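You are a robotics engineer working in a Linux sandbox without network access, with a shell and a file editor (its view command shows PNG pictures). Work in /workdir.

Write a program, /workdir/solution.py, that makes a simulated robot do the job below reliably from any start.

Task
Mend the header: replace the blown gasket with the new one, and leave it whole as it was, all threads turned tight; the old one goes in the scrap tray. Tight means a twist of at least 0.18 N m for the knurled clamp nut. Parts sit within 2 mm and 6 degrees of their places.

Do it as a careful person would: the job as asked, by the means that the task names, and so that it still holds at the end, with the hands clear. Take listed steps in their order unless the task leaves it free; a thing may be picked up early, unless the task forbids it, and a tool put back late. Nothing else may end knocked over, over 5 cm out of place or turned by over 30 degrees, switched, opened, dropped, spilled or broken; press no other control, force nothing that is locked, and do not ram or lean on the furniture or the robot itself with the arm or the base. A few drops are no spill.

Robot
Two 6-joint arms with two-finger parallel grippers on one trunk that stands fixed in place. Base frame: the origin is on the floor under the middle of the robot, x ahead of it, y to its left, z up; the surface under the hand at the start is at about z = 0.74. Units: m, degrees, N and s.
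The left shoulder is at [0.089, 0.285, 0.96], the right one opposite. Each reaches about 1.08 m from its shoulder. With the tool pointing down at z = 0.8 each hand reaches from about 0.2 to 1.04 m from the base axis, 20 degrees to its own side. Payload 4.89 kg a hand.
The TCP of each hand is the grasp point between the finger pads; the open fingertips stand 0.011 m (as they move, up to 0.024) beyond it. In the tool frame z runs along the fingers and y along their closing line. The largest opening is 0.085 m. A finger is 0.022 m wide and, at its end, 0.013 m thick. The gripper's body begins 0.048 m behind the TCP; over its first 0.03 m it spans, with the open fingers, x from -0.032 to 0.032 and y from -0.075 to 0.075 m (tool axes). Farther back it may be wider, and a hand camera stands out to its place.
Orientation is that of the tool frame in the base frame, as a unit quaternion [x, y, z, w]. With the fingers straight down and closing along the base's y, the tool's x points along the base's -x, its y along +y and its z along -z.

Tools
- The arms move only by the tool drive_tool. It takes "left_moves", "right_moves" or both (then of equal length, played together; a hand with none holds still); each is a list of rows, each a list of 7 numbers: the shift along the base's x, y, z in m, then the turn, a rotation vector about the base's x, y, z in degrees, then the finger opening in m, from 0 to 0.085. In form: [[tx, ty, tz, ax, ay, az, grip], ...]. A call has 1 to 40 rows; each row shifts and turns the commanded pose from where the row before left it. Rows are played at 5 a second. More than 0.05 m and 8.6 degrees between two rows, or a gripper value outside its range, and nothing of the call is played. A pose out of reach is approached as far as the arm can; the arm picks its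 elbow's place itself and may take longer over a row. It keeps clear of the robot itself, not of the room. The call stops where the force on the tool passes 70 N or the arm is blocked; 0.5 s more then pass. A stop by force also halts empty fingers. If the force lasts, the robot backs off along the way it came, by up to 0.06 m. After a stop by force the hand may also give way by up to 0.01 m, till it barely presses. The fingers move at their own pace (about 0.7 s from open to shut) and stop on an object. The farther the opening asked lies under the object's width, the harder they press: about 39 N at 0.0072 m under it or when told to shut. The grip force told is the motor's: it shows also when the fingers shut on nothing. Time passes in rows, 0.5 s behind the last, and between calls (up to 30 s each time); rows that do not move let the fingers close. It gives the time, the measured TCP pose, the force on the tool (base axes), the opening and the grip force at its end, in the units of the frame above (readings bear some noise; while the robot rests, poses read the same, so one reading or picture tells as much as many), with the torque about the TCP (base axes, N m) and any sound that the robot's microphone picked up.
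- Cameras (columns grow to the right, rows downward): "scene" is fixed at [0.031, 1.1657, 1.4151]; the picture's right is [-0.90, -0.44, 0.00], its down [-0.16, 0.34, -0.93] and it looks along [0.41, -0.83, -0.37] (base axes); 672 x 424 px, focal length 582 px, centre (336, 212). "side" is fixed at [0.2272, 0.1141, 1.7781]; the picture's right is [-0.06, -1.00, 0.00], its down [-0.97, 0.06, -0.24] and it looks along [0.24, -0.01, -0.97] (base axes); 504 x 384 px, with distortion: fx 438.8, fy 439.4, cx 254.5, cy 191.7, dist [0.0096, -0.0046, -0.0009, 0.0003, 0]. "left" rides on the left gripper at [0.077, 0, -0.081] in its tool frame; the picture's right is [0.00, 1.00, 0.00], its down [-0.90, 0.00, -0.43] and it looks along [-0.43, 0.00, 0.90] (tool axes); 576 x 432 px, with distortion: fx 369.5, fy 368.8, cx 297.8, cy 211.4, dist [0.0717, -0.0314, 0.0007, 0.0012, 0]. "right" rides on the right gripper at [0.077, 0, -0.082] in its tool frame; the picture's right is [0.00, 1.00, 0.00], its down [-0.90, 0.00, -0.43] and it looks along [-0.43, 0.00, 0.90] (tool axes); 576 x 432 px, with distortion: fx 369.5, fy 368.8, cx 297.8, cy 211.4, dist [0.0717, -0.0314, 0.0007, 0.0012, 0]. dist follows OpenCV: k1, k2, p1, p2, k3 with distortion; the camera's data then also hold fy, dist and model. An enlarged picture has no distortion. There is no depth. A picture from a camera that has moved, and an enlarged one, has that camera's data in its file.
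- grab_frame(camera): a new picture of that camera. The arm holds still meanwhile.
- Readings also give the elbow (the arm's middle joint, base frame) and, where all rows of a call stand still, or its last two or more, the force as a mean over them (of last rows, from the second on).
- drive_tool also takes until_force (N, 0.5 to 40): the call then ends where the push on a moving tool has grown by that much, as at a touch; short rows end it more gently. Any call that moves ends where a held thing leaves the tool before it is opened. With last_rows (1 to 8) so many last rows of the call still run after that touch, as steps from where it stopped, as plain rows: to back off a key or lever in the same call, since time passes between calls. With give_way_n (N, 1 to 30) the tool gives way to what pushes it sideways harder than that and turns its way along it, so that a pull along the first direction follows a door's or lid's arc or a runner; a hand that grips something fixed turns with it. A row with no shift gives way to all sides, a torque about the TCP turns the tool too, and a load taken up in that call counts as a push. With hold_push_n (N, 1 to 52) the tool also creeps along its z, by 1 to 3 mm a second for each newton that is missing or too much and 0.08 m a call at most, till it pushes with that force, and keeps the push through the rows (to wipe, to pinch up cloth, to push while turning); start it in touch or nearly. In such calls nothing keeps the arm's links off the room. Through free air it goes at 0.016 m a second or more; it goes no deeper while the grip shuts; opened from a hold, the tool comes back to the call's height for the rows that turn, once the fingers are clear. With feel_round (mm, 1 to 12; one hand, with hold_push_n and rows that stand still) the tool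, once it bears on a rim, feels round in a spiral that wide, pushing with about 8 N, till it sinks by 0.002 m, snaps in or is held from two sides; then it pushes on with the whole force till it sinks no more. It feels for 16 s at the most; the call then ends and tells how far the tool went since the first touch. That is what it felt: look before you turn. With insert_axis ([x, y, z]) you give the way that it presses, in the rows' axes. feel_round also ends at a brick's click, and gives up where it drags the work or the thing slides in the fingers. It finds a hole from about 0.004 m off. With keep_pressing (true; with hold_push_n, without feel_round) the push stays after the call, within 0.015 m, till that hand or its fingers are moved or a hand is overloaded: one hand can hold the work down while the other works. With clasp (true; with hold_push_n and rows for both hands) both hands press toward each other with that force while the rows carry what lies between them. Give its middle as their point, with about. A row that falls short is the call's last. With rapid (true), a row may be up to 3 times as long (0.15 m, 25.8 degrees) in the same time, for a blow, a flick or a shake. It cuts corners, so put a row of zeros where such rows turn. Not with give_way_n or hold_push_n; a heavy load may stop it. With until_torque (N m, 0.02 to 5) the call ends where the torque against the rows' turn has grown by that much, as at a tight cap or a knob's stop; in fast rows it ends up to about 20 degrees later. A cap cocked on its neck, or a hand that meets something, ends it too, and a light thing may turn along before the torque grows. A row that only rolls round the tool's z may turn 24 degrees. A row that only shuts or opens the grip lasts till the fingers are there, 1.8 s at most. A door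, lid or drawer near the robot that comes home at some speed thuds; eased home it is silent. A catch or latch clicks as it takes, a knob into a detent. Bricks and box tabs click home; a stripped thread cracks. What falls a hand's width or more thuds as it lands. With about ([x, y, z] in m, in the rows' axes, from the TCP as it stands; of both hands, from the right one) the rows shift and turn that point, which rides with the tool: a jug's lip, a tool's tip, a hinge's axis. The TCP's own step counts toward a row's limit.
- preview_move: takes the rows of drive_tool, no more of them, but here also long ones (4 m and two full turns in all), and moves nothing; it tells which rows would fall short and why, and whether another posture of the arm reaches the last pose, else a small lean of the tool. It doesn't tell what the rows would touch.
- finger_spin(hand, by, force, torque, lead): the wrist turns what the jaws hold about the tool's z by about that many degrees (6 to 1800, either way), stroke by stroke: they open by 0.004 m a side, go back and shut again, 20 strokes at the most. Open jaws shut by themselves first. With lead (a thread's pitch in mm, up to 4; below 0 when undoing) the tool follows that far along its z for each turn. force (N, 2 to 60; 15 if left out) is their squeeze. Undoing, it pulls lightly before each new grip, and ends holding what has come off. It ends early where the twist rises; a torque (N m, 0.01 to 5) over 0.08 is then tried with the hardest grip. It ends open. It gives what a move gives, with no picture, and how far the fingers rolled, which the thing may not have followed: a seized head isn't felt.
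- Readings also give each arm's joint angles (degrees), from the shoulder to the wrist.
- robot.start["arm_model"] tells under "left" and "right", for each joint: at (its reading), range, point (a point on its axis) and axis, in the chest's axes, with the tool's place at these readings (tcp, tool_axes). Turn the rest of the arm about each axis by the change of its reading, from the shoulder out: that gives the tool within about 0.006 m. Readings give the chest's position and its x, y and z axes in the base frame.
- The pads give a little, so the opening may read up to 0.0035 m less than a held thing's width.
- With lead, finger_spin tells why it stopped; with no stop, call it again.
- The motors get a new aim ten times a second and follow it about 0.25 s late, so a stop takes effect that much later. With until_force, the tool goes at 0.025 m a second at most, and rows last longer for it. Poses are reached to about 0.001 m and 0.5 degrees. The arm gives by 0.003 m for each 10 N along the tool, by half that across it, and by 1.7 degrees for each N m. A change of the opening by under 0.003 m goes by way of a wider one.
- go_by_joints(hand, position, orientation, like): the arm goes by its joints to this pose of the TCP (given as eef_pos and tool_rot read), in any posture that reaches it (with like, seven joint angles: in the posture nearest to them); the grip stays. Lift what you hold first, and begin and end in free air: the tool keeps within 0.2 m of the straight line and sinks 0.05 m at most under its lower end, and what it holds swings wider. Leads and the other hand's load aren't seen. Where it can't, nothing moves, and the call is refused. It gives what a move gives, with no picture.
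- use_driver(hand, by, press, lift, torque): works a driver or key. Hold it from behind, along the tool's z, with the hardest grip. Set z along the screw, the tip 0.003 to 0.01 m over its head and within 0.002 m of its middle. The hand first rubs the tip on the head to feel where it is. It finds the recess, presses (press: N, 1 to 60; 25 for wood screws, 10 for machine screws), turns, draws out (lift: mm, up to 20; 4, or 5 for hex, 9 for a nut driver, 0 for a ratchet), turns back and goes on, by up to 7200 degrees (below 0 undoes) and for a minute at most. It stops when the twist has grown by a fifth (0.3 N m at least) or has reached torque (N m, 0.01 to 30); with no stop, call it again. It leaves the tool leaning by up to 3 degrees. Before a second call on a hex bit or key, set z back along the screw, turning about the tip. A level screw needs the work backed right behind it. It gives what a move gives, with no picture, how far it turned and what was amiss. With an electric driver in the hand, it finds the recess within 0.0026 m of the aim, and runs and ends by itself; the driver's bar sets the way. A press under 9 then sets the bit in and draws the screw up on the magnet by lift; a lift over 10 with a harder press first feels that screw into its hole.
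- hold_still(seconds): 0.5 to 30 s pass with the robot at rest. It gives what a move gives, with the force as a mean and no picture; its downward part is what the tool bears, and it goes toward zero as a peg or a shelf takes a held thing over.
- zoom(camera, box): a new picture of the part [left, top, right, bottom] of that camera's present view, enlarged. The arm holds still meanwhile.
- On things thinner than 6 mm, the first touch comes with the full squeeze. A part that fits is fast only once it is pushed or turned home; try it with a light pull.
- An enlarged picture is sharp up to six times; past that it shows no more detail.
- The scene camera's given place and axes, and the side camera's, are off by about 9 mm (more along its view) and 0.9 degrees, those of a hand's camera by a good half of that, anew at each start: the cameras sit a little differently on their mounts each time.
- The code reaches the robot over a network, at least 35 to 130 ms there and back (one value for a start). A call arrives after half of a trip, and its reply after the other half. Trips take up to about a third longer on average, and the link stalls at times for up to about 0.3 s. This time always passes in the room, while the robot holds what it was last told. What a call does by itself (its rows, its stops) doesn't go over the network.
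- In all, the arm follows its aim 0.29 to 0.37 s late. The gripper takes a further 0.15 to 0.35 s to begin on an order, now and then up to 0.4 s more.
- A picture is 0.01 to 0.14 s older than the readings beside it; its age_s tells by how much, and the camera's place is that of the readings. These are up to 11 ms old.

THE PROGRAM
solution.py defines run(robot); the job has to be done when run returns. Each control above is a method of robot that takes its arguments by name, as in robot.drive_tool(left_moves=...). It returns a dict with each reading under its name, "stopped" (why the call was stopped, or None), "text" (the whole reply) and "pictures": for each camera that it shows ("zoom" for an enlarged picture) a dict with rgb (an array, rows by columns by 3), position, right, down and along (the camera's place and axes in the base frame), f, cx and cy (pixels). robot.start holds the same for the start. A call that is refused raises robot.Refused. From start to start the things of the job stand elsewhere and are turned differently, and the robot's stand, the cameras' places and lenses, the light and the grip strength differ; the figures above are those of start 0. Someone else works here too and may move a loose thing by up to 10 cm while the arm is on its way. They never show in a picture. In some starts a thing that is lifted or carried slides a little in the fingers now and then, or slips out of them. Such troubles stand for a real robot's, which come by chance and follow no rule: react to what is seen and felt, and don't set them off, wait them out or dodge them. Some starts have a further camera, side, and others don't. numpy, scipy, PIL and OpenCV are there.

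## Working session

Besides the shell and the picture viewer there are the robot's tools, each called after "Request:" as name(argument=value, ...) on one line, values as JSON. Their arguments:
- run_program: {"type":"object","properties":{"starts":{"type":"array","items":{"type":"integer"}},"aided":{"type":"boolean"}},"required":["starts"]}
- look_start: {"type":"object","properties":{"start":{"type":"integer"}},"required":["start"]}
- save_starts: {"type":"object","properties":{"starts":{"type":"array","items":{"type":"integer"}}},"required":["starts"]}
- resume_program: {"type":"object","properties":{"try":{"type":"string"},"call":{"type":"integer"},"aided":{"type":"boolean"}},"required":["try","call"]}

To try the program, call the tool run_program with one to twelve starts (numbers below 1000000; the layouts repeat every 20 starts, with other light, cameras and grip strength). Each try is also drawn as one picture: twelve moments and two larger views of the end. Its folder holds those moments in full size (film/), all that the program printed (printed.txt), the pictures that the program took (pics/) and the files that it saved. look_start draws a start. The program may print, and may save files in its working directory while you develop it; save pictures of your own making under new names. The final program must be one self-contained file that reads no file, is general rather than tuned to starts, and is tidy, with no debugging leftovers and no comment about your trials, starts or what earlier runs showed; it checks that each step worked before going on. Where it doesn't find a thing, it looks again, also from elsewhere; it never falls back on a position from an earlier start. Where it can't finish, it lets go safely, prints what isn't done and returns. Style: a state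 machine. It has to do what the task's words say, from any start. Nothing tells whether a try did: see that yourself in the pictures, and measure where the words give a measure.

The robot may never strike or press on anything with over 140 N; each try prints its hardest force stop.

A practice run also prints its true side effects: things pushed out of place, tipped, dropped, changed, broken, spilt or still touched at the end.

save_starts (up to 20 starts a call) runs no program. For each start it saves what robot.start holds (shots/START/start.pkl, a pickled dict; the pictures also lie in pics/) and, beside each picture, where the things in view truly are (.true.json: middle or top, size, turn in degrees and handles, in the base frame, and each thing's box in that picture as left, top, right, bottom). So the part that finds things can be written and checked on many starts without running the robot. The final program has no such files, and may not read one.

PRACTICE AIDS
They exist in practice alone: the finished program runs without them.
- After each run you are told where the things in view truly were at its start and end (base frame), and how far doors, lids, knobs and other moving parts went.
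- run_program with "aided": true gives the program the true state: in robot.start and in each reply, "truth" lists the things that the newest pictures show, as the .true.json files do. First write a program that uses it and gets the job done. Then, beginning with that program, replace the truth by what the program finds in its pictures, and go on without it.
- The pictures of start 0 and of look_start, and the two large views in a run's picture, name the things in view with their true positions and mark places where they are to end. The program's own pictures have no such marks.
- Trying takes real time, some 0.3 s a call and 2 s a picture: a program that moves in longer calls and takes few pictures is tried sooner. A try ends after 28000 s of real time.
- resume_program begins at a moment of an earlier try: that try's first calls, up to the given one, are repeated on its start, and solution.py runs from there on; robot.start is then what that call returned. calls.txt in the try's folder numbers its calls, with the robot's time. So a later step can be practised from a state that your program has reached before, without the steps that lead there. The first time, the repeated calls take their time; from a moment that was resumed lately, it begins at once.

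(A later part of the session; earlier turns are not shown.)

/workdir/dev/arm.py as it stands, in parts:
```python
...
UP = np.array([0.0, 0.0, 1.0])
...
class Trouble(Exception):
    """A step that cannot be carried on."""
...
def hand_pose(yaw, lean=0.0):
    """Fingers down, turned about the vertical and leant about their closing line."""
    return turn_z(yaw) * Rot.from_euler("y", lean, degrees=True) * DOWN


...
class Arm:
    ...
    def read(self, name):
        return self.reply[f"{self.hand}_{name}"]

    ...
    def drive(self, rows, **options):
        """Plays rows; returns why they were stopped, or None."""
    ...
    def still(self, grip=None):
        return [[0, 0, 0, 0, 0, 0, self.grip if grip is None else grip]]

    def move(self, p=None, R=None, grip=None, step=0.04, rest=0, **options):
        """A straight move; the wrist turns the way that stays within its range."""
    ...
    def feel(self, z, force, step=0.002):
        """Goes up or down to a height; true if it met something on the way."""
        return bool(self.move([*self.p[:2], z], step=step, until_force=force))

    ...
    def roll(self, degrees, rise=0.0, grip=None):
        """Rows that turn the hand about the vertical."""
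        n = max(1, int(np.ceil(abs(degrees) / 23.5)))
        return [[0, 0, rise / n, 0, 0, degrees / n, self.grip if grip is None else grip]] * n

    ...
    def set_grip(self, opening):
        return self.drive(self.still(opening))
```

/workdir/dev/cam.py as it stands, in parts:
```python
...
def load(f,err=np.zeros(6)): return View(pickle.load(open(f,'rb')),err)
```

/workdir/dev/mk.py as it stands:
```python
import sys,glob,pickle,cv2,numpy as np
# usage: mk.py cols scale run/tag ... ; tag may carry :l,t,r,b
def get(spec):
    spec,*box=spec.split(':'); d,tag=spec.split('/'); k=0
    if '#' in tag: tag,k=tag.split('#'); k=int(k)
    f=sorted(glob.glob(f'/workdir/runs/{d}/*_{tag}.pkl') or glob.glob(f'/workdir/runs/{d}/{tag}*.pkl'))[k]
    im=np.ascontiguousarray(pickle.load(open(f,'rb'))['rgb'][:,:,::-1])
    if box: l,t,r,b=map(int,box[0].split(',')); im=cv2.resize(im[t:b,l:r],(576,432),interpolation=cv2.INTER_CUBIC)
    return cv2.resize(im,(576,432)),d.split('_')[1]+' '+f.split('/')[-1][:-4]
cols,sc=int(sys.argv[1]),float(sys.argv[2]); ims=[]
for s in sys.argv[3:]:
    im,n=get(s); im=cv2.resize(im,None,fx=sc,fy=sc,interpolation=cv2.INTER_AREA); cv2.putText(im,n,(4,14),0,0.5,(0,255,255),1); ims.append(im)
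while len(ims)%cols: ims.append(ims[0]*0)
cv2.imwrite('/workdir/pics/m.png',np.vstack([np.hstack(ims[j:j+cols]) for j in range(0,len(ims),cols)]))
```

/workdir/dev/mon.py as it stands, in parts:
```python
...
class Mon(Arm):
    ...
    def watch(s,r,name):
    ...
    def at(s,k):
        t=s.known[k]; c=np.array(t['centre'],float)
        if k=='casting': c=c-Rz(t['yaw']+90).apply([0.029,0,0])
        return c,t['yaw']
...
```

Request:
resume_program(try="013_start1", call=111, aided=true)

```text
start 1: the program ran to its end; ended at 326 s after 47 calls; force stops 0; side effects: wh header is still touched; picture: runs/018_start1/film.png
truly, at the start (base frame, m): new gasket middle [0.471, -0.12, 0.759], turned -86.0 degrees; header casting middle [0.456, 0.075, 0.788], turned -90.0 degrees; clamp yoke middle [0.427, 0.075, 0.798], turned -90.0 degrees; knurled clamp nut middle [0.427, 0.11, 0.823], turned -90.0 degrees; knurled clamp nut middle [0.427, 0.04, 0.823], turned -90.0 degrees; blown gasket middle [0.427, 0.075, 0.771], turned -90.0 degrees; scrap tray top [0.302, -0.021, 0.744], turned -76.0 degrees; wet header leaflet middle [0.626, 0.003, 0.873], turned -92.0 degrees; gasket rest middle [0.471, -0.12, 0.749], turned -86.0 degrees; whistle leaflet middle [0.631, -0.435, 0.873], turned -90.0 degrees; whistle lever middle [0.333, -0.309, 0.764], turned -90.0 degrees; scrap tray middle [0.302, -0.021, 0.751], turned -76.0 degrees; valve spring middle [0.263, -0.26, 0.759], turned -90.0 degrees; steel ball middle [0.263, -0.31, 0.761], turned -90.0 degrees; acorn nut middle [0.339, -0.413, 0.763], turned -90.0 degrees
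truly, at the end (base frame, m): new gasket middle [0.471, -0.12, 0.759], turned -86.0 degrees; header casting middle [0.306, 0.125, 0.758], turned -85.0 degrees; clamp yoke middle [0.376, -0.15, 0.757], turned -90.0 degrees; knurled clamp nut middle [0.276, -0.134, 0.748], turned 37.0 degrees; knurled clamp nut middle [0.453, -0.21, 0.748], turned 43.0 degrees; blown gasket middle [0.277, 0.122, 0.741], turned -85.0 degrees; scrap tray top [0.302, -0.021, 0.744], turned -76.0 degrees; scrap tray middle [0.302, -0.021, 0.751], turned -76.0 degrees; gasket rest middle [0.471, -0.12, 0.749], turned -86.0 degrees; whistle leaflet middle [0.631, -0.435, 0.873], turned -90.0 degrees; whistle bell middle [0.333, -0.535, 0.773], turned -90.0 degrees; spacer sleeve middle [0.333, -0.47, 0.771], turned -90.0 degrees; wet header leaflet middle [0.626, 0.003, 0.873], turned -92.0 degrees; acorn nut middle [0.339, -0.413, 0.763], turned -90.0 degrees; valve bonnet middle [0.263, -0.485, 0.768], turned -90.0 degrees; valve spring middle [0.263, -0.26, 0.759], turned -90.0 degrees
up [0.4263 0.0752 0.8431] [0.7, 0.4, -3.1] -0.02 [0.426 0.075 0.814] -90.0 0 [0.426, 0.075, 0.796] -90.0 0
slow lift [0.4263 0.0754 0.836 ] [-0.4, 0.1, -3.8] 0.0 [0.426 0.075 0.807] -90.0 0 [0.427, 0.075, 0.789] -90.0 0
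twisted [0.4276 0.0742 0.8175] [-0.4, 0.2, 11.3] -0.13 [0.428 0.074 0.788] -90.0 0 [0.428, 0.074, 0.771] -90.0 0
seat twist [0.4266 0.0753 0.836 ] [-0.2, -0.3, -3.5] 0.01 [0.427 0.076 0.807] -90.0 0 [0.427, 0.075, 0.789] -90.0 0
off [0.4258 0.0748 0.8947] [-0.8, 0.2, -3.0] -0.01 [0.426 0.075 0.865] -90.0 0 [0.426, 0.075, 0.848] -90.0 0
LIFT after touch [0.2776 0.1231 0.8021] [1.0, -0.1, -4.2] 0.0 [0.278 0.123 0.773] -90.0 0 [0.278, 0.123, 0.755] -90.0 0
slide [0.2782 0.1261 0.7876] [-0.1, -3.1, 4.2] 0.03 [0.278 0.127 0.758] -90.0 0 [0.278, 0.126, 0.741] -90.0 0
slide [0.2786 0.13   0.7877] [-2.5, -3.1, 5.6] 0.07 [0.279 0.13  0.758] -90.0 0 [0.279, 0.13, 0.741] -90.0 0
LIFT after slide10 [0.2778 0.1318 0.8035] [0.6, 0.2, -3.2] -0.01 [0.278 0.132 0.774] -90.0 0 [0.278, 0.132, 0.757] -90.0 0
twist [0.2779 0.131  0.7869] [-1.7, 1.6, 14.7] -0.26 [0.278 0.131 0.758] -89.0 0 [0.278, 0.131, 0.741] -90.0 0
twist [0.2788 0.1306 0.7869] [1.1, -0.5, 15.1] -0.29 [0.279 0.13  0.758] -85.0 0 [0.279, 0.131, 0.741] -86.0 0
LIFT after twist25 [0.2771 0.1315 0.8041] [-0.4, 0.2, -3.7] -0.03 [0.277 0.132 0.775] -85.0 1 [0.277, 0.132, 0.758] -85.0 1
slide [0.2787 0.1288 0.787 ] [-5.1, 12.7, 31.4] 0.1 [0.279 0.129 0.758] -85.0 0 [0.278, 0.13, 0.741] -85.0 0
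slide [0.2805 0.1231 0.787 ] [3.5, 9.6, 26.5] 0.1 [0.28  0.123 0.758] -85.0 0 [0.28, 0.124, 0.741] -85.0 0
LIFT after slide35 [0.2778 0.122  0.7925] [0.2, -0.8, -3.5] 0.03 [0.277 0.122 0.764] -85.0 1 [0.277, 0.122, 0.747] -85.0 1
```

```bash
cd /workdir && cat > dev/e10.py <<'E'
def job(robot):
    b=Mon(robot,'left'); b.grip=0.04; b.R=hand_pose(90); b.watch(robot.start,'start')
    def st(tag,chk=True):
        c,o=b.known['casting'],b.known['old']
        print(tag,b.pos,b.read('wrist_force'),b.read('ft_torque')[2],b.at('casting')[0].round(3),c['yaw'],c['tilt'],o['centre'],o['yaw'],o['tilt'])
        if chk and c['centre'][2]-o['centre'][2]>0.021: raise Trouble('free after '+tag)
    import builtins; pr=builtins.print; builtins.print=lambda *a,**k: None if a and a[0] in('MOVED','SLIDE') else pr(*a,**k)
    b.set_grip(0.018); z=b.p[2]
    b.feel(z+0.025,14,0.005); b.feel(z-0.005,6,0.003); b.move(b.p-UP*0.008,step=0.002,rest=3); b.move(b.p+UP*0.008,step=0.002)
    b.feel(z+0.025,14,0.005); st('up')
    b.move(b.p-UP*0.015,step=0.005)
    for i in range(4): b.move(b.p+[0,0.001,0],rest=1); st('shift y')
    for i in range(2): b.move(b.p+UP*0.005,step=0.002); st('drag')
    b.move(b.p-[0,0.004,0],rest=1); b.move(b.p-UP*0.01,step=0.005); st('back')
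    for i in range(4): b.move(b.p+[0.001,0,0],rest=1); st('shift x')
    for i in range(2): b.move(b.p+UP*0.005,step=0.002); st('drag')
    b.move(b.p-[0.004,0,0],rest=1); b.move(b.p-UP*0.01,step=0.005); st('back')
    for i in range(4): b.drive(b.roll(2)+b.still()); st('twist')
    for i in range(2): b.move(b.p+UP*0.005,step=0.002); st('drag')
E
cat dev/arm.py dev/mon.py dev/e10.py > solution.py && python3 -c "import solution"
```

```text
(no output)
```

Request:
resume_program(try="013_start1", call=111, aided=true)

```text
start 1: the program ran to its end; ended at 270 s after 21 calls; force stops 0; side effects: wh header is still touched; picture: runs/019_start1/film.png
truly, at the start (base frame, m): new gasket middle [0.471, -0.12, 0.759], turned -86.0 degrees; header casting middle [0.456, 0.075, 0.788], turned -90.0 degrees; clamp yoke middle [0.427, 0.075, 0.798], turned -90.0 degrees; knurled clamp nut middle [0.427, 0.11, 0.823], turned -90.0 degrees; knurled clamp nut middle [0.427, 0.04, 0.823], turned -90.0 degrees; blown gasket middle [0.427, 0.075, 0.771], turned -90.0 degrees; scrap tray top [0.302, -0.021, 0.744], turned -76.0 degrees; wet header leaflet middle [0.626, 0.003, 0.873], turned -92.0 degrees; gasket rest middle [0.471, -0.12, 0.749], turned -86.0 degrees; whistle leaflet middle [0.631, -0.435, 0.873], turned -90.0 degrees; whistle lever middle [0.333, -0.309, 0.764], turned -90.0 degrees; scrap tray middle [0.302, -0.021, 0.751], turned -76.0 degrees; valve spring middle [0.263, -0.26, 0.759], turned -90.0 degrees; steel ball middle [0.263, -0.31, 0.761], turned -90.0 degrees; acorn nut middle [0.339, -0.413, 0.763], turned -90.0 degrees
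truly, at the end (base frame, m): new gasket middle [0.471, -0.12, 0.759], turned -86.0 degrees; header casting middle [0.457, 0.075, 0.807], turned -90.0 degrees; clamp yoke middle [0.376, -0.15, 0.757], turned -90.0 degrees; knurled clamp nut middle [0.276, -0.134, 0.748], turned 37.0 degrees; knurled clamp nut middle [0.453, -0.21, 0.748], turned 43.0 degrees; blown gasket middle [0.427, 0.075, 0.771], turned -90.0 degrees; scrap tray top [0.302, -0.021, 0.744], turned -76.0 degrees; scrap tray middle [0.302, -0.021, 0.751], turned -76.0 degrees; wet header leaflet middle [0.626, 0.003, 0.873], turned -92.0 degrees; gasket rest middle [0.471, -0.12, 0.749], turned -86.0 degrees; whistle leaflet middle [0.631, -0.435, 0.873], turned -90.0 degrees; whistle bell middle [0.333, -0.535, 0.773], turned -90.0 degrees; spacer sleeve middle [0.333, -0.47, 0.771], turned -90.0 degrees; acorn nut middle [0.339, -0.413, 0.763], turned -90.0 degrees; valve spring middle [0.263, -0.26, 0.759], turned -90.0 degrees; valve bonnet middle [0.263, -0.485, 0.768], turned -90.0 degrees
up [0.4267 0.075  0.8429] [0.6, 0.5, -3.6] -0.02 [0.427 0.075 0.813] -90.0 0 [0.427, 0.075, 0.796] -90.0 0
shift y [0.4266 0.0758 0.8278] [-1.2, -3.0, -4.1] -0.07 [0.426 0.076 0.798] -90.0 0 [0.427, 0.075, 0.781] -90.0 0
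shift y [0.4265 0.0758 0.8277] [1.0, -3.3, -4.6] 0.04 [0.426 0.076 0.798] -90.0 0 [0.427, 0.075, 0.781] -90.0 0
shift y [0.4266 0.0759 0.8277] [-0.6, -6.3, -4.3] 0.03 [0.426 0.076 0.798] -90.0 0 [0.427, 0.075, 0.781] -90.0 0
shift y [0.4264 0.0761 0.8279] [-0.2, -11.0, -5.9] -0.01 [0.426 0.076 0.799] -90.0 1 [0.427, 0.075, 0.781] -90.0 1
drag [0.4262 0.076  0.8319] [2.1, -11.4, -6.8] 0.04 [0.426 0.076 0.802] -90.0 2 [0.427, 0.075, 0.785] -90.0 2
drag [0.4261 0.0764 0.8366] [2.7, -8.6, -5.0] 0.05 [0.426 0.076 0.807] -90.0 2 [0.427, 0.075, 0.79] -90.0 2
back [0.4266 0.0752 0.8273] [0.5, -0.1, -4.0] -0.01 [0.427 0.075 0.798] -90.0 1 [0.427, 0.074, 0.781] -90.0 1
shift x [0.4274 0.0749 0.8275] [-1.2, 2.6, -3.6] 0.04 [0.427 0.075 0.798] -90.0 1 [0.428, 0.074, 0.781] -90.0 1
shift x [0.4276 0.075  0.8274] [-4.1, 0.0, -2.2] -0.03 [0.428 0.075 0.798] -90.0 1 [0.428, 0.074, 0.78] -90.0 1
shift x [0.4278 0.0749 0.8274] [-5.1, 1.4, -4.5] -0.04 [0.428 0.075 0.798] -90.0 1 [0.428, 0.074, 0.781] -90.0 1
shift x [0.4279 0.075  0.8275] [-7.1, 0.0, -4.1] 0.0 [0.428 0.075 0.798] -90.0 1 [0.428, 0.074, 0.781] -90.0 1
drag [0.428  0.0747 0.8314] [-6.9, 1.7, -5.2] 0.03 [0.428 0.075 0.802] -90.0 1 [0.428, 0.074, 0.784] -90.0 1
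drag [0.428  0.0748 0.8367] [-5.8, 0.7, -5.5] -0.03 [0.428 0.075 0.807] -90.0 1 [0.427, 0.075, 0.771] -90.0 0
FAILED free after drag
```

```bash
cd /workdir && cat > dev/e10.py <<'E'
def job(robot):
    b=Mon(robot,'left'); b.grip=0.04; b.R=hand_pose(90); b.watch(robot.start,'start')
    def free(): return b.known['casting']['centre'][2]-b.known['old']['centre'][2]>0.021
    import builtins; pr=builtins.print; builtins.print=lambda *a,**k: None if a and a[0] in('MOVED','SLIDE') else pr(*a,**k)
    b.set_grip(0.018); z=b.p[2]; g=0.018; rng=np.random.default_rng(1); P=np.array([0.4267,0.0747,z])
    def drag(d,a): 
        b.drive([[*d,0,0,0,a,g]]+[[0,0,0.004,0,0,0,g]]*5+[[*-np.array(d),0,0,0,-a,g]]+b.still())
    pats={'x':[((0.004,0),0),((-0.004,0),0)],'twist':[((0,0),4),((0,0),-4)],'y':[((0,0.004),0),((0,-0.004),0)],'diag':[((0.003,0.003),0),((-0.003,-0.003),0),((0.003,-0.003),0),((-0.003,0.003),0)]}
    for trial in range(12):
        name=list(pats)[trial%4]
        b.move(P+[*rng.uniform(-0.0006,0.0006,2),0.003],step=0.005); b.feel(z-0.005,6,0.003); b.move(b.p-UP*0.008,step=0.002,rest=3); f=b.read('wrist_force')[2]; b.move(b.p+UP*0.008,step=0.002)
        b.move(P+UP*0.008,step=0.005)
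        if free(): print(trial,'not stuck',f); continue
        for i in range(6):
            drag(*pats[name][i%len(pats[name])])
            if free(): break
            b.move(P+UP*0.008,step=0.01)
        print(trial,name,'press',f,'free' if free() else 'STUCK',i+1,b.known['casting']['tilt'],b.known['old']['tilt'])
E
cat dev/arm.py dev/mon.py dev/e10.py > solution.py && python3 -c "import solution"
```

```text
(no output)
```

Request:
resume_program(try="013_start1", call=111, aided=true)

```text
start 1: the program ran to its end; ended at 371 s after 80 calls; force stops 0; side effects: wh header is still touched; picture: runs/020_start1/film.png
truly, at the start (base frame, m): new gasket middle [0.471, -0.12, 0.759], turned -86.0 degrees; header casting middle [0.456, 0.075, 0.788], turned -90.0 degrees; clamp yoke middle [0.427, 0.075, 0.798], turned -90.0 degrees; knurled clamp nut middle [0.427, 0.11, 0.823], turned -90.0 degrees; knurled clamp nut middle [0.427, 0.04, 0.823], turned -90.0 degrees; blown gasket middle [0.427, 0.075, 0.771], turned -90.0 degrees; scrap tray top [0.302, -0.021, 0.744], turned -76.0 degrees; wet header leaflet middle [0.626, 0.003, 0.873], turned -92.0 degrees; gasket rest middle [0.471, -0.12, 0.749], turned -86.0 degrees; whistle leaflet middle [0.631, -0.435, 0.873], turned -90.0 degrees; whistle lever middle [0.333, -0.309, 0.764], turned -90.0 degrees; scrap tray middle [0.302, -0.021, 0.751], turned -76.0 degrees; valve spring middle [0.263, -0.26, 0.759], turned -90.0 degrees; steel ball middle [0.263, -0.31, 0.761], turned -90.0 degrees; acorn nut middle [0.339, -0.413, 0.763], turned -90.0 degrees
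truly, at the end (base frame, m): new gasket middle [0.471, -0.12, 0.759], turned -86.0 degrees; header casting middle [0.457, 0.074, 0.815], turned -90.0 degrees; clamp yoke middle [0.376, -0.15, 0.757], turned -90.0 degrees; knurled clamp nut middle [0.276, -0.134, 0.748], turned 37.0 degrees; knurled clamp nut middle [0.453, -0.21, 0.748], turned 43.0 degrees; blown gasket middle [0.427, 0.076, 0.771], turned -90.0 degrees; scrap tray top [0.302, -0.021, 0.744], turned -76.0 degrees; scrap tray middle [0.302, -0.021, 0.751], turned -76.0 degrees; wet header leaflet middle [0.626, 0.003, 0.873], turned -92.0 degrees; gasket rest middle [0.471, -0.12, 0.749], turned -86.0 degrees; whistle leaflet middle [0.631, -0.435, 0.873], turned -90.0 degrees; whistle bell middle [0.333, -0.535, 0.773], turned -90.0 degrees; spacer sleeve middle [0.333, -0.47, 0.771], turned -90.0 degrees; acorn nut middle [0.339, -0.413, 0.763], turned -90.0 degrees; valve bonnet middle [0.263, -0.485, 0.768], turned -90.0 degrees; valve spring middle [0.263, -0.26, 0.759], turned -90.0 degrees
0 x press 20.0 free 1 0 0
1 twist press 17.9 free 2 0 0
2 not stuck 17.6
3 not stuck 18.1
4 not stuck 19.1
5 not stuck 18.5
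6 not stuck 19.0
7 not stuck 20.2
8 not stuck 18.5
9 not stuck 15.3
10 y press 19.7 STUCK 6 1 1
11 diag press 19.2 free 2 1 0
```

```bash
cd /workdir && for s in 3 7 9 11 10 12; do echo == $s; python3 - <<E
import json
L=json.load(open('runs/013_start$s/log.json'))
i=[k for k,e in enumerate(L) if e['call']=='pic new_over'][0]
for e in L[i:i+3]: print(e['t'],e['call'],e['pos'],e['F'],e['T'],e['gf'],(e['stopped'] or '')[:18],[x[1:] for x in e['truth'] if 'new' in x[0]],[x[1] for x in L[0]['truth'] if 'yoke' in x[0]])
E
done; python3 dev/mk.py 3 1 013_start3/jam:150,90,450,432 013_start11/jam:150,90,450,432 013_start9/jam:150,90,450,432 013_start12/new_at 013_start12/new_over 013_start12/new_on
```

```text
== 3
303.1 pic new_over [0.5259, 0.1241, 0.8543] [0.1, 0.2, -0.8] [-0.03, -0.01, 0.05] 24.2  [[[0.526, 0.124, 0.837], -90.0, 2]] [[0.527, 0.125, 0.798]]
305.2 drive_tool [0.5266, 0.1245, 0.846] [0.5, 1.1, -1.2] [0.0, 0.0, 0.01] 25.1 stopped in row 7 ( [[[0.526, 0.124, 0.829], -90.0, 2]] [[0.527, 0.125, 0.798]]
305.2 pic jam [0.5266, 0.1245, 0.846] [0.5, 1.1, -1.2] [0.0, 0.0, 0.01] 25.1  [[[0.526, 0.124, 0.829], -90.0, 2]] [[0.527, 0.125, 0.798]]
== 7
297.2 pic new_over [0.5266, 0.0242, 0.8546] [-0.6, 1.0, -0.5] [0.01, 0.02, -0.01] 39.6  [[[0.526, 0.024, 0.838], -90.0, 1]] [[0.527, 0.025, 0.798]]
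301.3 drive_tool [0.5266, 0.0248, 0.8247] [0.1, 0.1, -0.3] [0.01, -0.01, -0.01] 39.9 stopped in row 17  [[[0.527, 0.024, 0.808], -90.0, 1]] [[0.527, 0.025, 0.798]]
301.3 pic jam [0.5266, 0.0248, 0.8247] [0.1, 0.1, -0.3] [0.01, -0.01, -0.01] 39.9  [[[0.527, 0.024, 0.809], -90.0, 1]] [[0.527, 0.025, 0.798]]
== 9
301.3 pic new_over [0.4268, 0.0738, 0.8537] [0.5, -0.2, 0.4] [-0.01, -0.02, -0.01] 29.6  [[[0.427, 0.074, 0.838], -90.0, 1]] [[0.427, 0.075, 0.798]]
304.9 drive_tool [0.4275, 0.0743, 0.8308] [-1.0, 0.2, -0.5] [-0.01, 0.03, 0.06] 29.2 stopped in row 14  [[[0.428, 0.074, 0.815], -90.0, 2]] [[0.427, 0.075, 0.798]]
304.9 pic jam [0.4275, 0.0743, 0.8308] [-1.0, 0.2, -0.5] [-0.01, 0.03, 0.06] 29.2  [[[0.428, 0.074, 0.815], -90.0, 2]] [[0.427, 0.075, 0.798]]
== 11
308.9 pic new_over [0.4259, 0.0739, 0.8543] [-0.4, -0.8, 0.7] [0.01, 0.01, -0.03] 33.9  [[[0.426, 0.074, 0.838], -90.0, 1]] [[0.427, 0.075, 0.798]]
310.9 drive_tool [0.4262, 0.0739, 0.8462] [0.3, -0.1, -0.1] [0.0, 0.02, 0.01] 34.2 stopped in row 7 ( [[[0.426, 0.074, 0.83], -90.0, 0]] [[0.427, 0.075, 0.798]]
310.9 pic jam [0.4262, 0.0739, 0.8462] [0.3, -0.1, -0.1] [0.0, 0.02, 0.01] 34.2  [[[0.426, 0.074, 0.83], -90.0, 0]] [[0.427, 0.075, 0.798]]
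== 10
308.8 pic new_over [0.5271, 0.1743, 0.8544] [-0.3, 0.8, 0.3] [0.01, -0.01, -0.02] 36.7  [[[0.527, 0.175, 0.839], -90.0, 1]] [[0.527, 0.175, 0.798]]
316.7 drive_tool [0.5277, 0.1747, 0.787] [0.6, 0.5, 0.0] [-0.03, -0.02, -0.02] 36.8 stopped in row 36  [[[0.528, 0.175, 0.771], -90.0, 1]] [[0.527, 0.175, 0.798]]
318.0 drive_tool [0.5276, 0.1746, 0.7871] [-0.7, 0.1, -0.4] [0.0, 0.03, -0.03] 0.1  [[[0.527, 0.175, 0.771], -90.0, 0]] [[0.527, 0.175, 0.798]]
== 12
297.1 pic new_over [0.8772, 0.1317, 0.854] [0.0, 0.0, -0.4] [-0.02, -0.02, 0.0] 24.4  [[[0.877, 0.125, 0.839], -90.0, 0]] [[0.877, 0.125, 0.798]]
304.8 drive_tool [0.8772, 0.132, 0.7886] [-0.5, -1.2, -0.2] [0.01, -0.03, 0.0] 24.6 stopped in row 35  [[[0.877, 0.126, 0.774], -90.0, 0]] [[0.877, 0.125, 0.798]]
306.0 drive_tool [0.8772, 0.132, 0.7886] [-0.6, 0.3, 0.3] [-0.01, -0.01, 0.04] 0.0  [[[0.877, 0.125, 0.771], -90.0, 0]] [[0.877, 0.125, 0.798]]
```

View /workdir/pics/m.png

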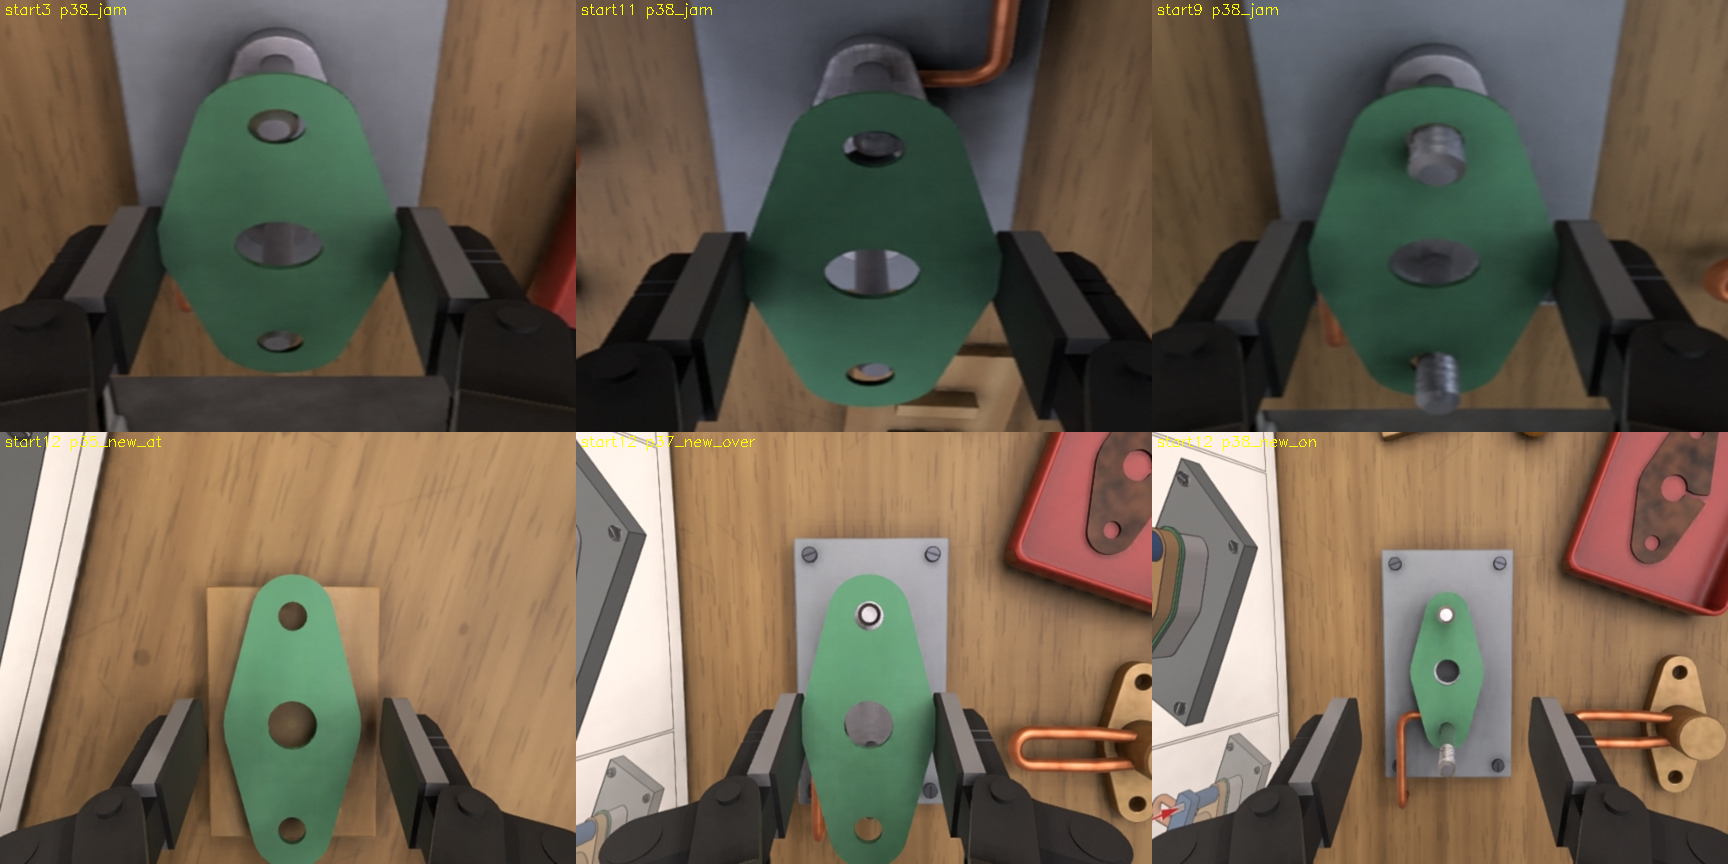

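```bash
cd /workdir; ls; ls dev runs; cat dev/arm.py
```

```text
dev
pics
runs
shots
solution.py
start0
dev:
arm.py
ba.py
base.py
cam.py
e1.py
e10.py
e2.py
e3.py
e4.py
e5.py
e6.py
e7.py
e8.py
e9.py
kin.py
lg.py
mk.py
mon.py
mont.py
o1.py
o2.py

runs:
002_start0
003_start0
004_start0
005_start0
006_start0
006_start7
007_start0
008_start0
009_start0
010_start0
011_start0
012_start1
012_start12
012_start3
013_start1
013_start10
013_start11
013_start12
013_start2
013_start3
013_start4
013_start5
013_start6
013_start7
013_start8
013_start9
014_start1
015_start1
016_start1
017_start1
018_start1
019_start1
020_start1
import numpy as np
import cv2
from scipy import ndimage
from scipy.optimize import least_squares
from scipy.spatial.transform import Rotation as Rot

UP = np.array([0.0, 0.0, 1.0])
DOWN = Rot.from_quat([0, 1, 0, 0])


class Trouble(Exception):
    """A step that cannot be carried on."""


def turn_z(degrees):
    return Rot.from_euler("z", degrees, degrees=True)


def hand_pose(yaw, lean=0.0):
    """Fingers down, turned about the vertical and leant about their closing line."""
    return turn_z(yaw) * Rot.from_euler("y", lean, degrees=True) * DOWN


class Chain:
    """Kinematics of one arm, to know beforehand what it reaches."""

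    def __init__(self, start, hand):
        model = start["arm_model"][hand]
        axes, origin = np.array(start["chest axes"], float), np.array(start["chest position"])
        self.used = [i for i, (low, high) in enumerate(model["range"]) if high > low]
        self.at = np.radians(model["at"])[self.used]
        self.range = np.array(model["range"])[self.used]
        self.point = origin + np.array(model["point"])[self.used] @ axes
        self.axis = np.array(model["axis"])[self.used] @ axes
        self.tcp = origin + np.array(model["tcp"]) @ axes
        self.frame = (np.array(model["tool_axes"]) @ axes).T

    def forward(self, q):
        R, t, points, axes = np.eye(3), np.zeros(3), [], []
        turns = Rot.from_rotvec(self.axis * (q - self.at)[:, None]).as_matrix()
        for point, axis, turn in zip(self.point, self.axis, turns):
            points.append(R @ point + t)
            axes.append(R @ axis)
            t, R = t + R @ (point - turn @ point), R @ turn
        p = R @ self.tcp + t
        return p, R @ self.frame, np.vstack([np.cross(axes, p - np.array(points)).T, np.transpose(axes)])

    def solve(self, p, R, margin=8.0):
        """Joint angles for a pose, or None if it is not reached with some margin."""
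        q = self.at.copy()
        for _ in range(30):
            at, frame, J = self.forward(q)
            miss = np.r_[p - at, Rot.from_matrix(R.as_matrix() @ frame.T).as_rotvec()]
            if np.abs(miss).max() < 1e-3:
                q = np.degrees(q)
                q[-1] = (q[-1] + 180) % 360 - 180
                inside = (q > self.range[:, 0] + margin) & (q < self.range[:, 1] - margin)
                return q if inside.all() else None
            step = np.linalg.solve(J.T @ J + 1e-4 * np.eye(len(q)), J.T @ miss)
            q += step * min(1, 0.3 / max(np.abs(step[:-1]).max(), 1e-9))
        return None

    def heading(self, q):
        """The hand's turn about the vertical, not wrapped round."""
        return q[0] * self.axis[0, 2] + q[-1] * self.axis[-1, 2]


class Arm:
    """One arm: keeps track of the commanded pose (p, R) and moves to absolute ones."""

    def __init__(self, robot, hand):
        self.robot, self.hand = robot, hand
        self.chain = Chain(robot.start, hand)
        self.reply = robot.start
        self.grip = min(0.085, self.read("opening"))
        self.sync()

    def read(self, name):
        return self.reply[f"{self.hand}_{name}"]

    @property
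    def pos(self):
        return np.array(self.read("eef_pos"))

    @property
    def rot(self):
        return Rot.from_quat(self.read("tool_rot"))

    @property
    def joints(self):
        return np.array(self.read("joint angles"))[self.chain.used]

    @property
    def holding(self):
        return self.read("grasp_force") > 10 and self.read("opening") > self.grip + 0.003

    def sync(self):
        self.p, self.R = self.pos, self.rot

    def call(self, name, **options):
        self.reply = getattr(self.robot, name)(**options)
        return self.reply["stopped"]

    def drive(self, rows, **options):
        """Plays rows; returns why they were stopped, or None."""
        rows = np.array(rows, float)
        self.grip = rows[-1, 6]
        for first in range(0, len(rows), 40):
            part, p0 = rows[first:first + 40], self.p
            stopped = self.call("drive_tool", **{f"{self.hand}_moves": part.tolist()}, **options)
            way = part[:, :3].sum(0)
            self.p = p0 + way
            for row in part:
                self.R = Rot.from_rotvec(row[3:6], degrees=True) * self.R
            if not stopped and ("short by" in self.reply["text"] or np.linalg.norm(self.p - self.pos) > 0.012):
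                stopped = "fell short"
            if stopped:
                if "row's line" in stopped and way.any() and np.abs(part[:, 3:6]).sum() < 0.5:
                    self.p = p0 + way * np.dot(self.pos - p0, way) / np.dot(way, way)
                else:
                    self.sync()
                return stopped
        return None

    def still(self, grip=None):
        return [[0, 0, 0, 0, 0, 0, self.grip if grip is None else grip]]

    def move(self, p=None, R=None, grip=None, step=0.04, rest=0, **options):
        """A straight move; the wrist turns the way that stays within its range."""
        way = np.zeros(3) if p is None else np.asarray(p) - self.p
        yaw, tilt = 0.0, np.zeros(3)
        if R is not None:
            q = self.chain.solve(self.p + way, R, 0)
            if q is None:
                return "out of reach"
            yaw = self.chain.heading(q) - self.chain.heading(self.joints)
            tilt = (self.R.inv() * turn_z(-yaw) * R).as_rotvec()
        n = int(max(1, np.ceil(np.linalg.norm(way) / step), np.ceil((abs(yaw) + np.degrees(np.linalg.norm(tilt))) / 8)))
        poses = [turn_z(yaw * i / n) * self.R * Rot.from_rotvec(tilt * i / n) for i in range(n + 1)]
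        self.grip = self.grip if grip is None else grip
        rows = [[*way / n, *(b * a.inv()).as_rotvec(degrees=True), self.grip] for a, b in zip(poses, poses[1:])]
        return self.drive(rows + self.still() * rest, **options)

    def feel(self, z, force, step=0.002):
        """Goes up or down to a height; true if it met something on the way."""
        return bool(self.move([*self.p[:2], z], step=step, until_force=force))

    def settle(self, target):
        """Takes out what the joints' friction leaves of a move."""
        for _ in range(3):
            miss = target - self.pos
            if np.linalg.norm(miss) < 0.0006:
                break
            self.drive([[*0.7 * miss, 0, 0, 0, self.grip]])

    def roll(self, degrees, rise=0.0, grip=None):
        """Rows that turn the hand about the vertical."""
        n = max(1, int(np.ceil(abs(degrees) / 23.5)))
        return [[0, 0, rise / n, 0, 0, degrees / n, self.grip if grip is None else grip]] * n

    def wrist_room(self, sense):
        """Degrees that the wrist can still turn about the vertical in this sense."""
        way = sense * self.chain.axis[-1, 2]
        return abs(self.chain.range[-1][int(way > 0)]) - 8 - way * self.joints[-1]

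    def set_grip(self, opening):
        return self.drive(self.still(opening))
```

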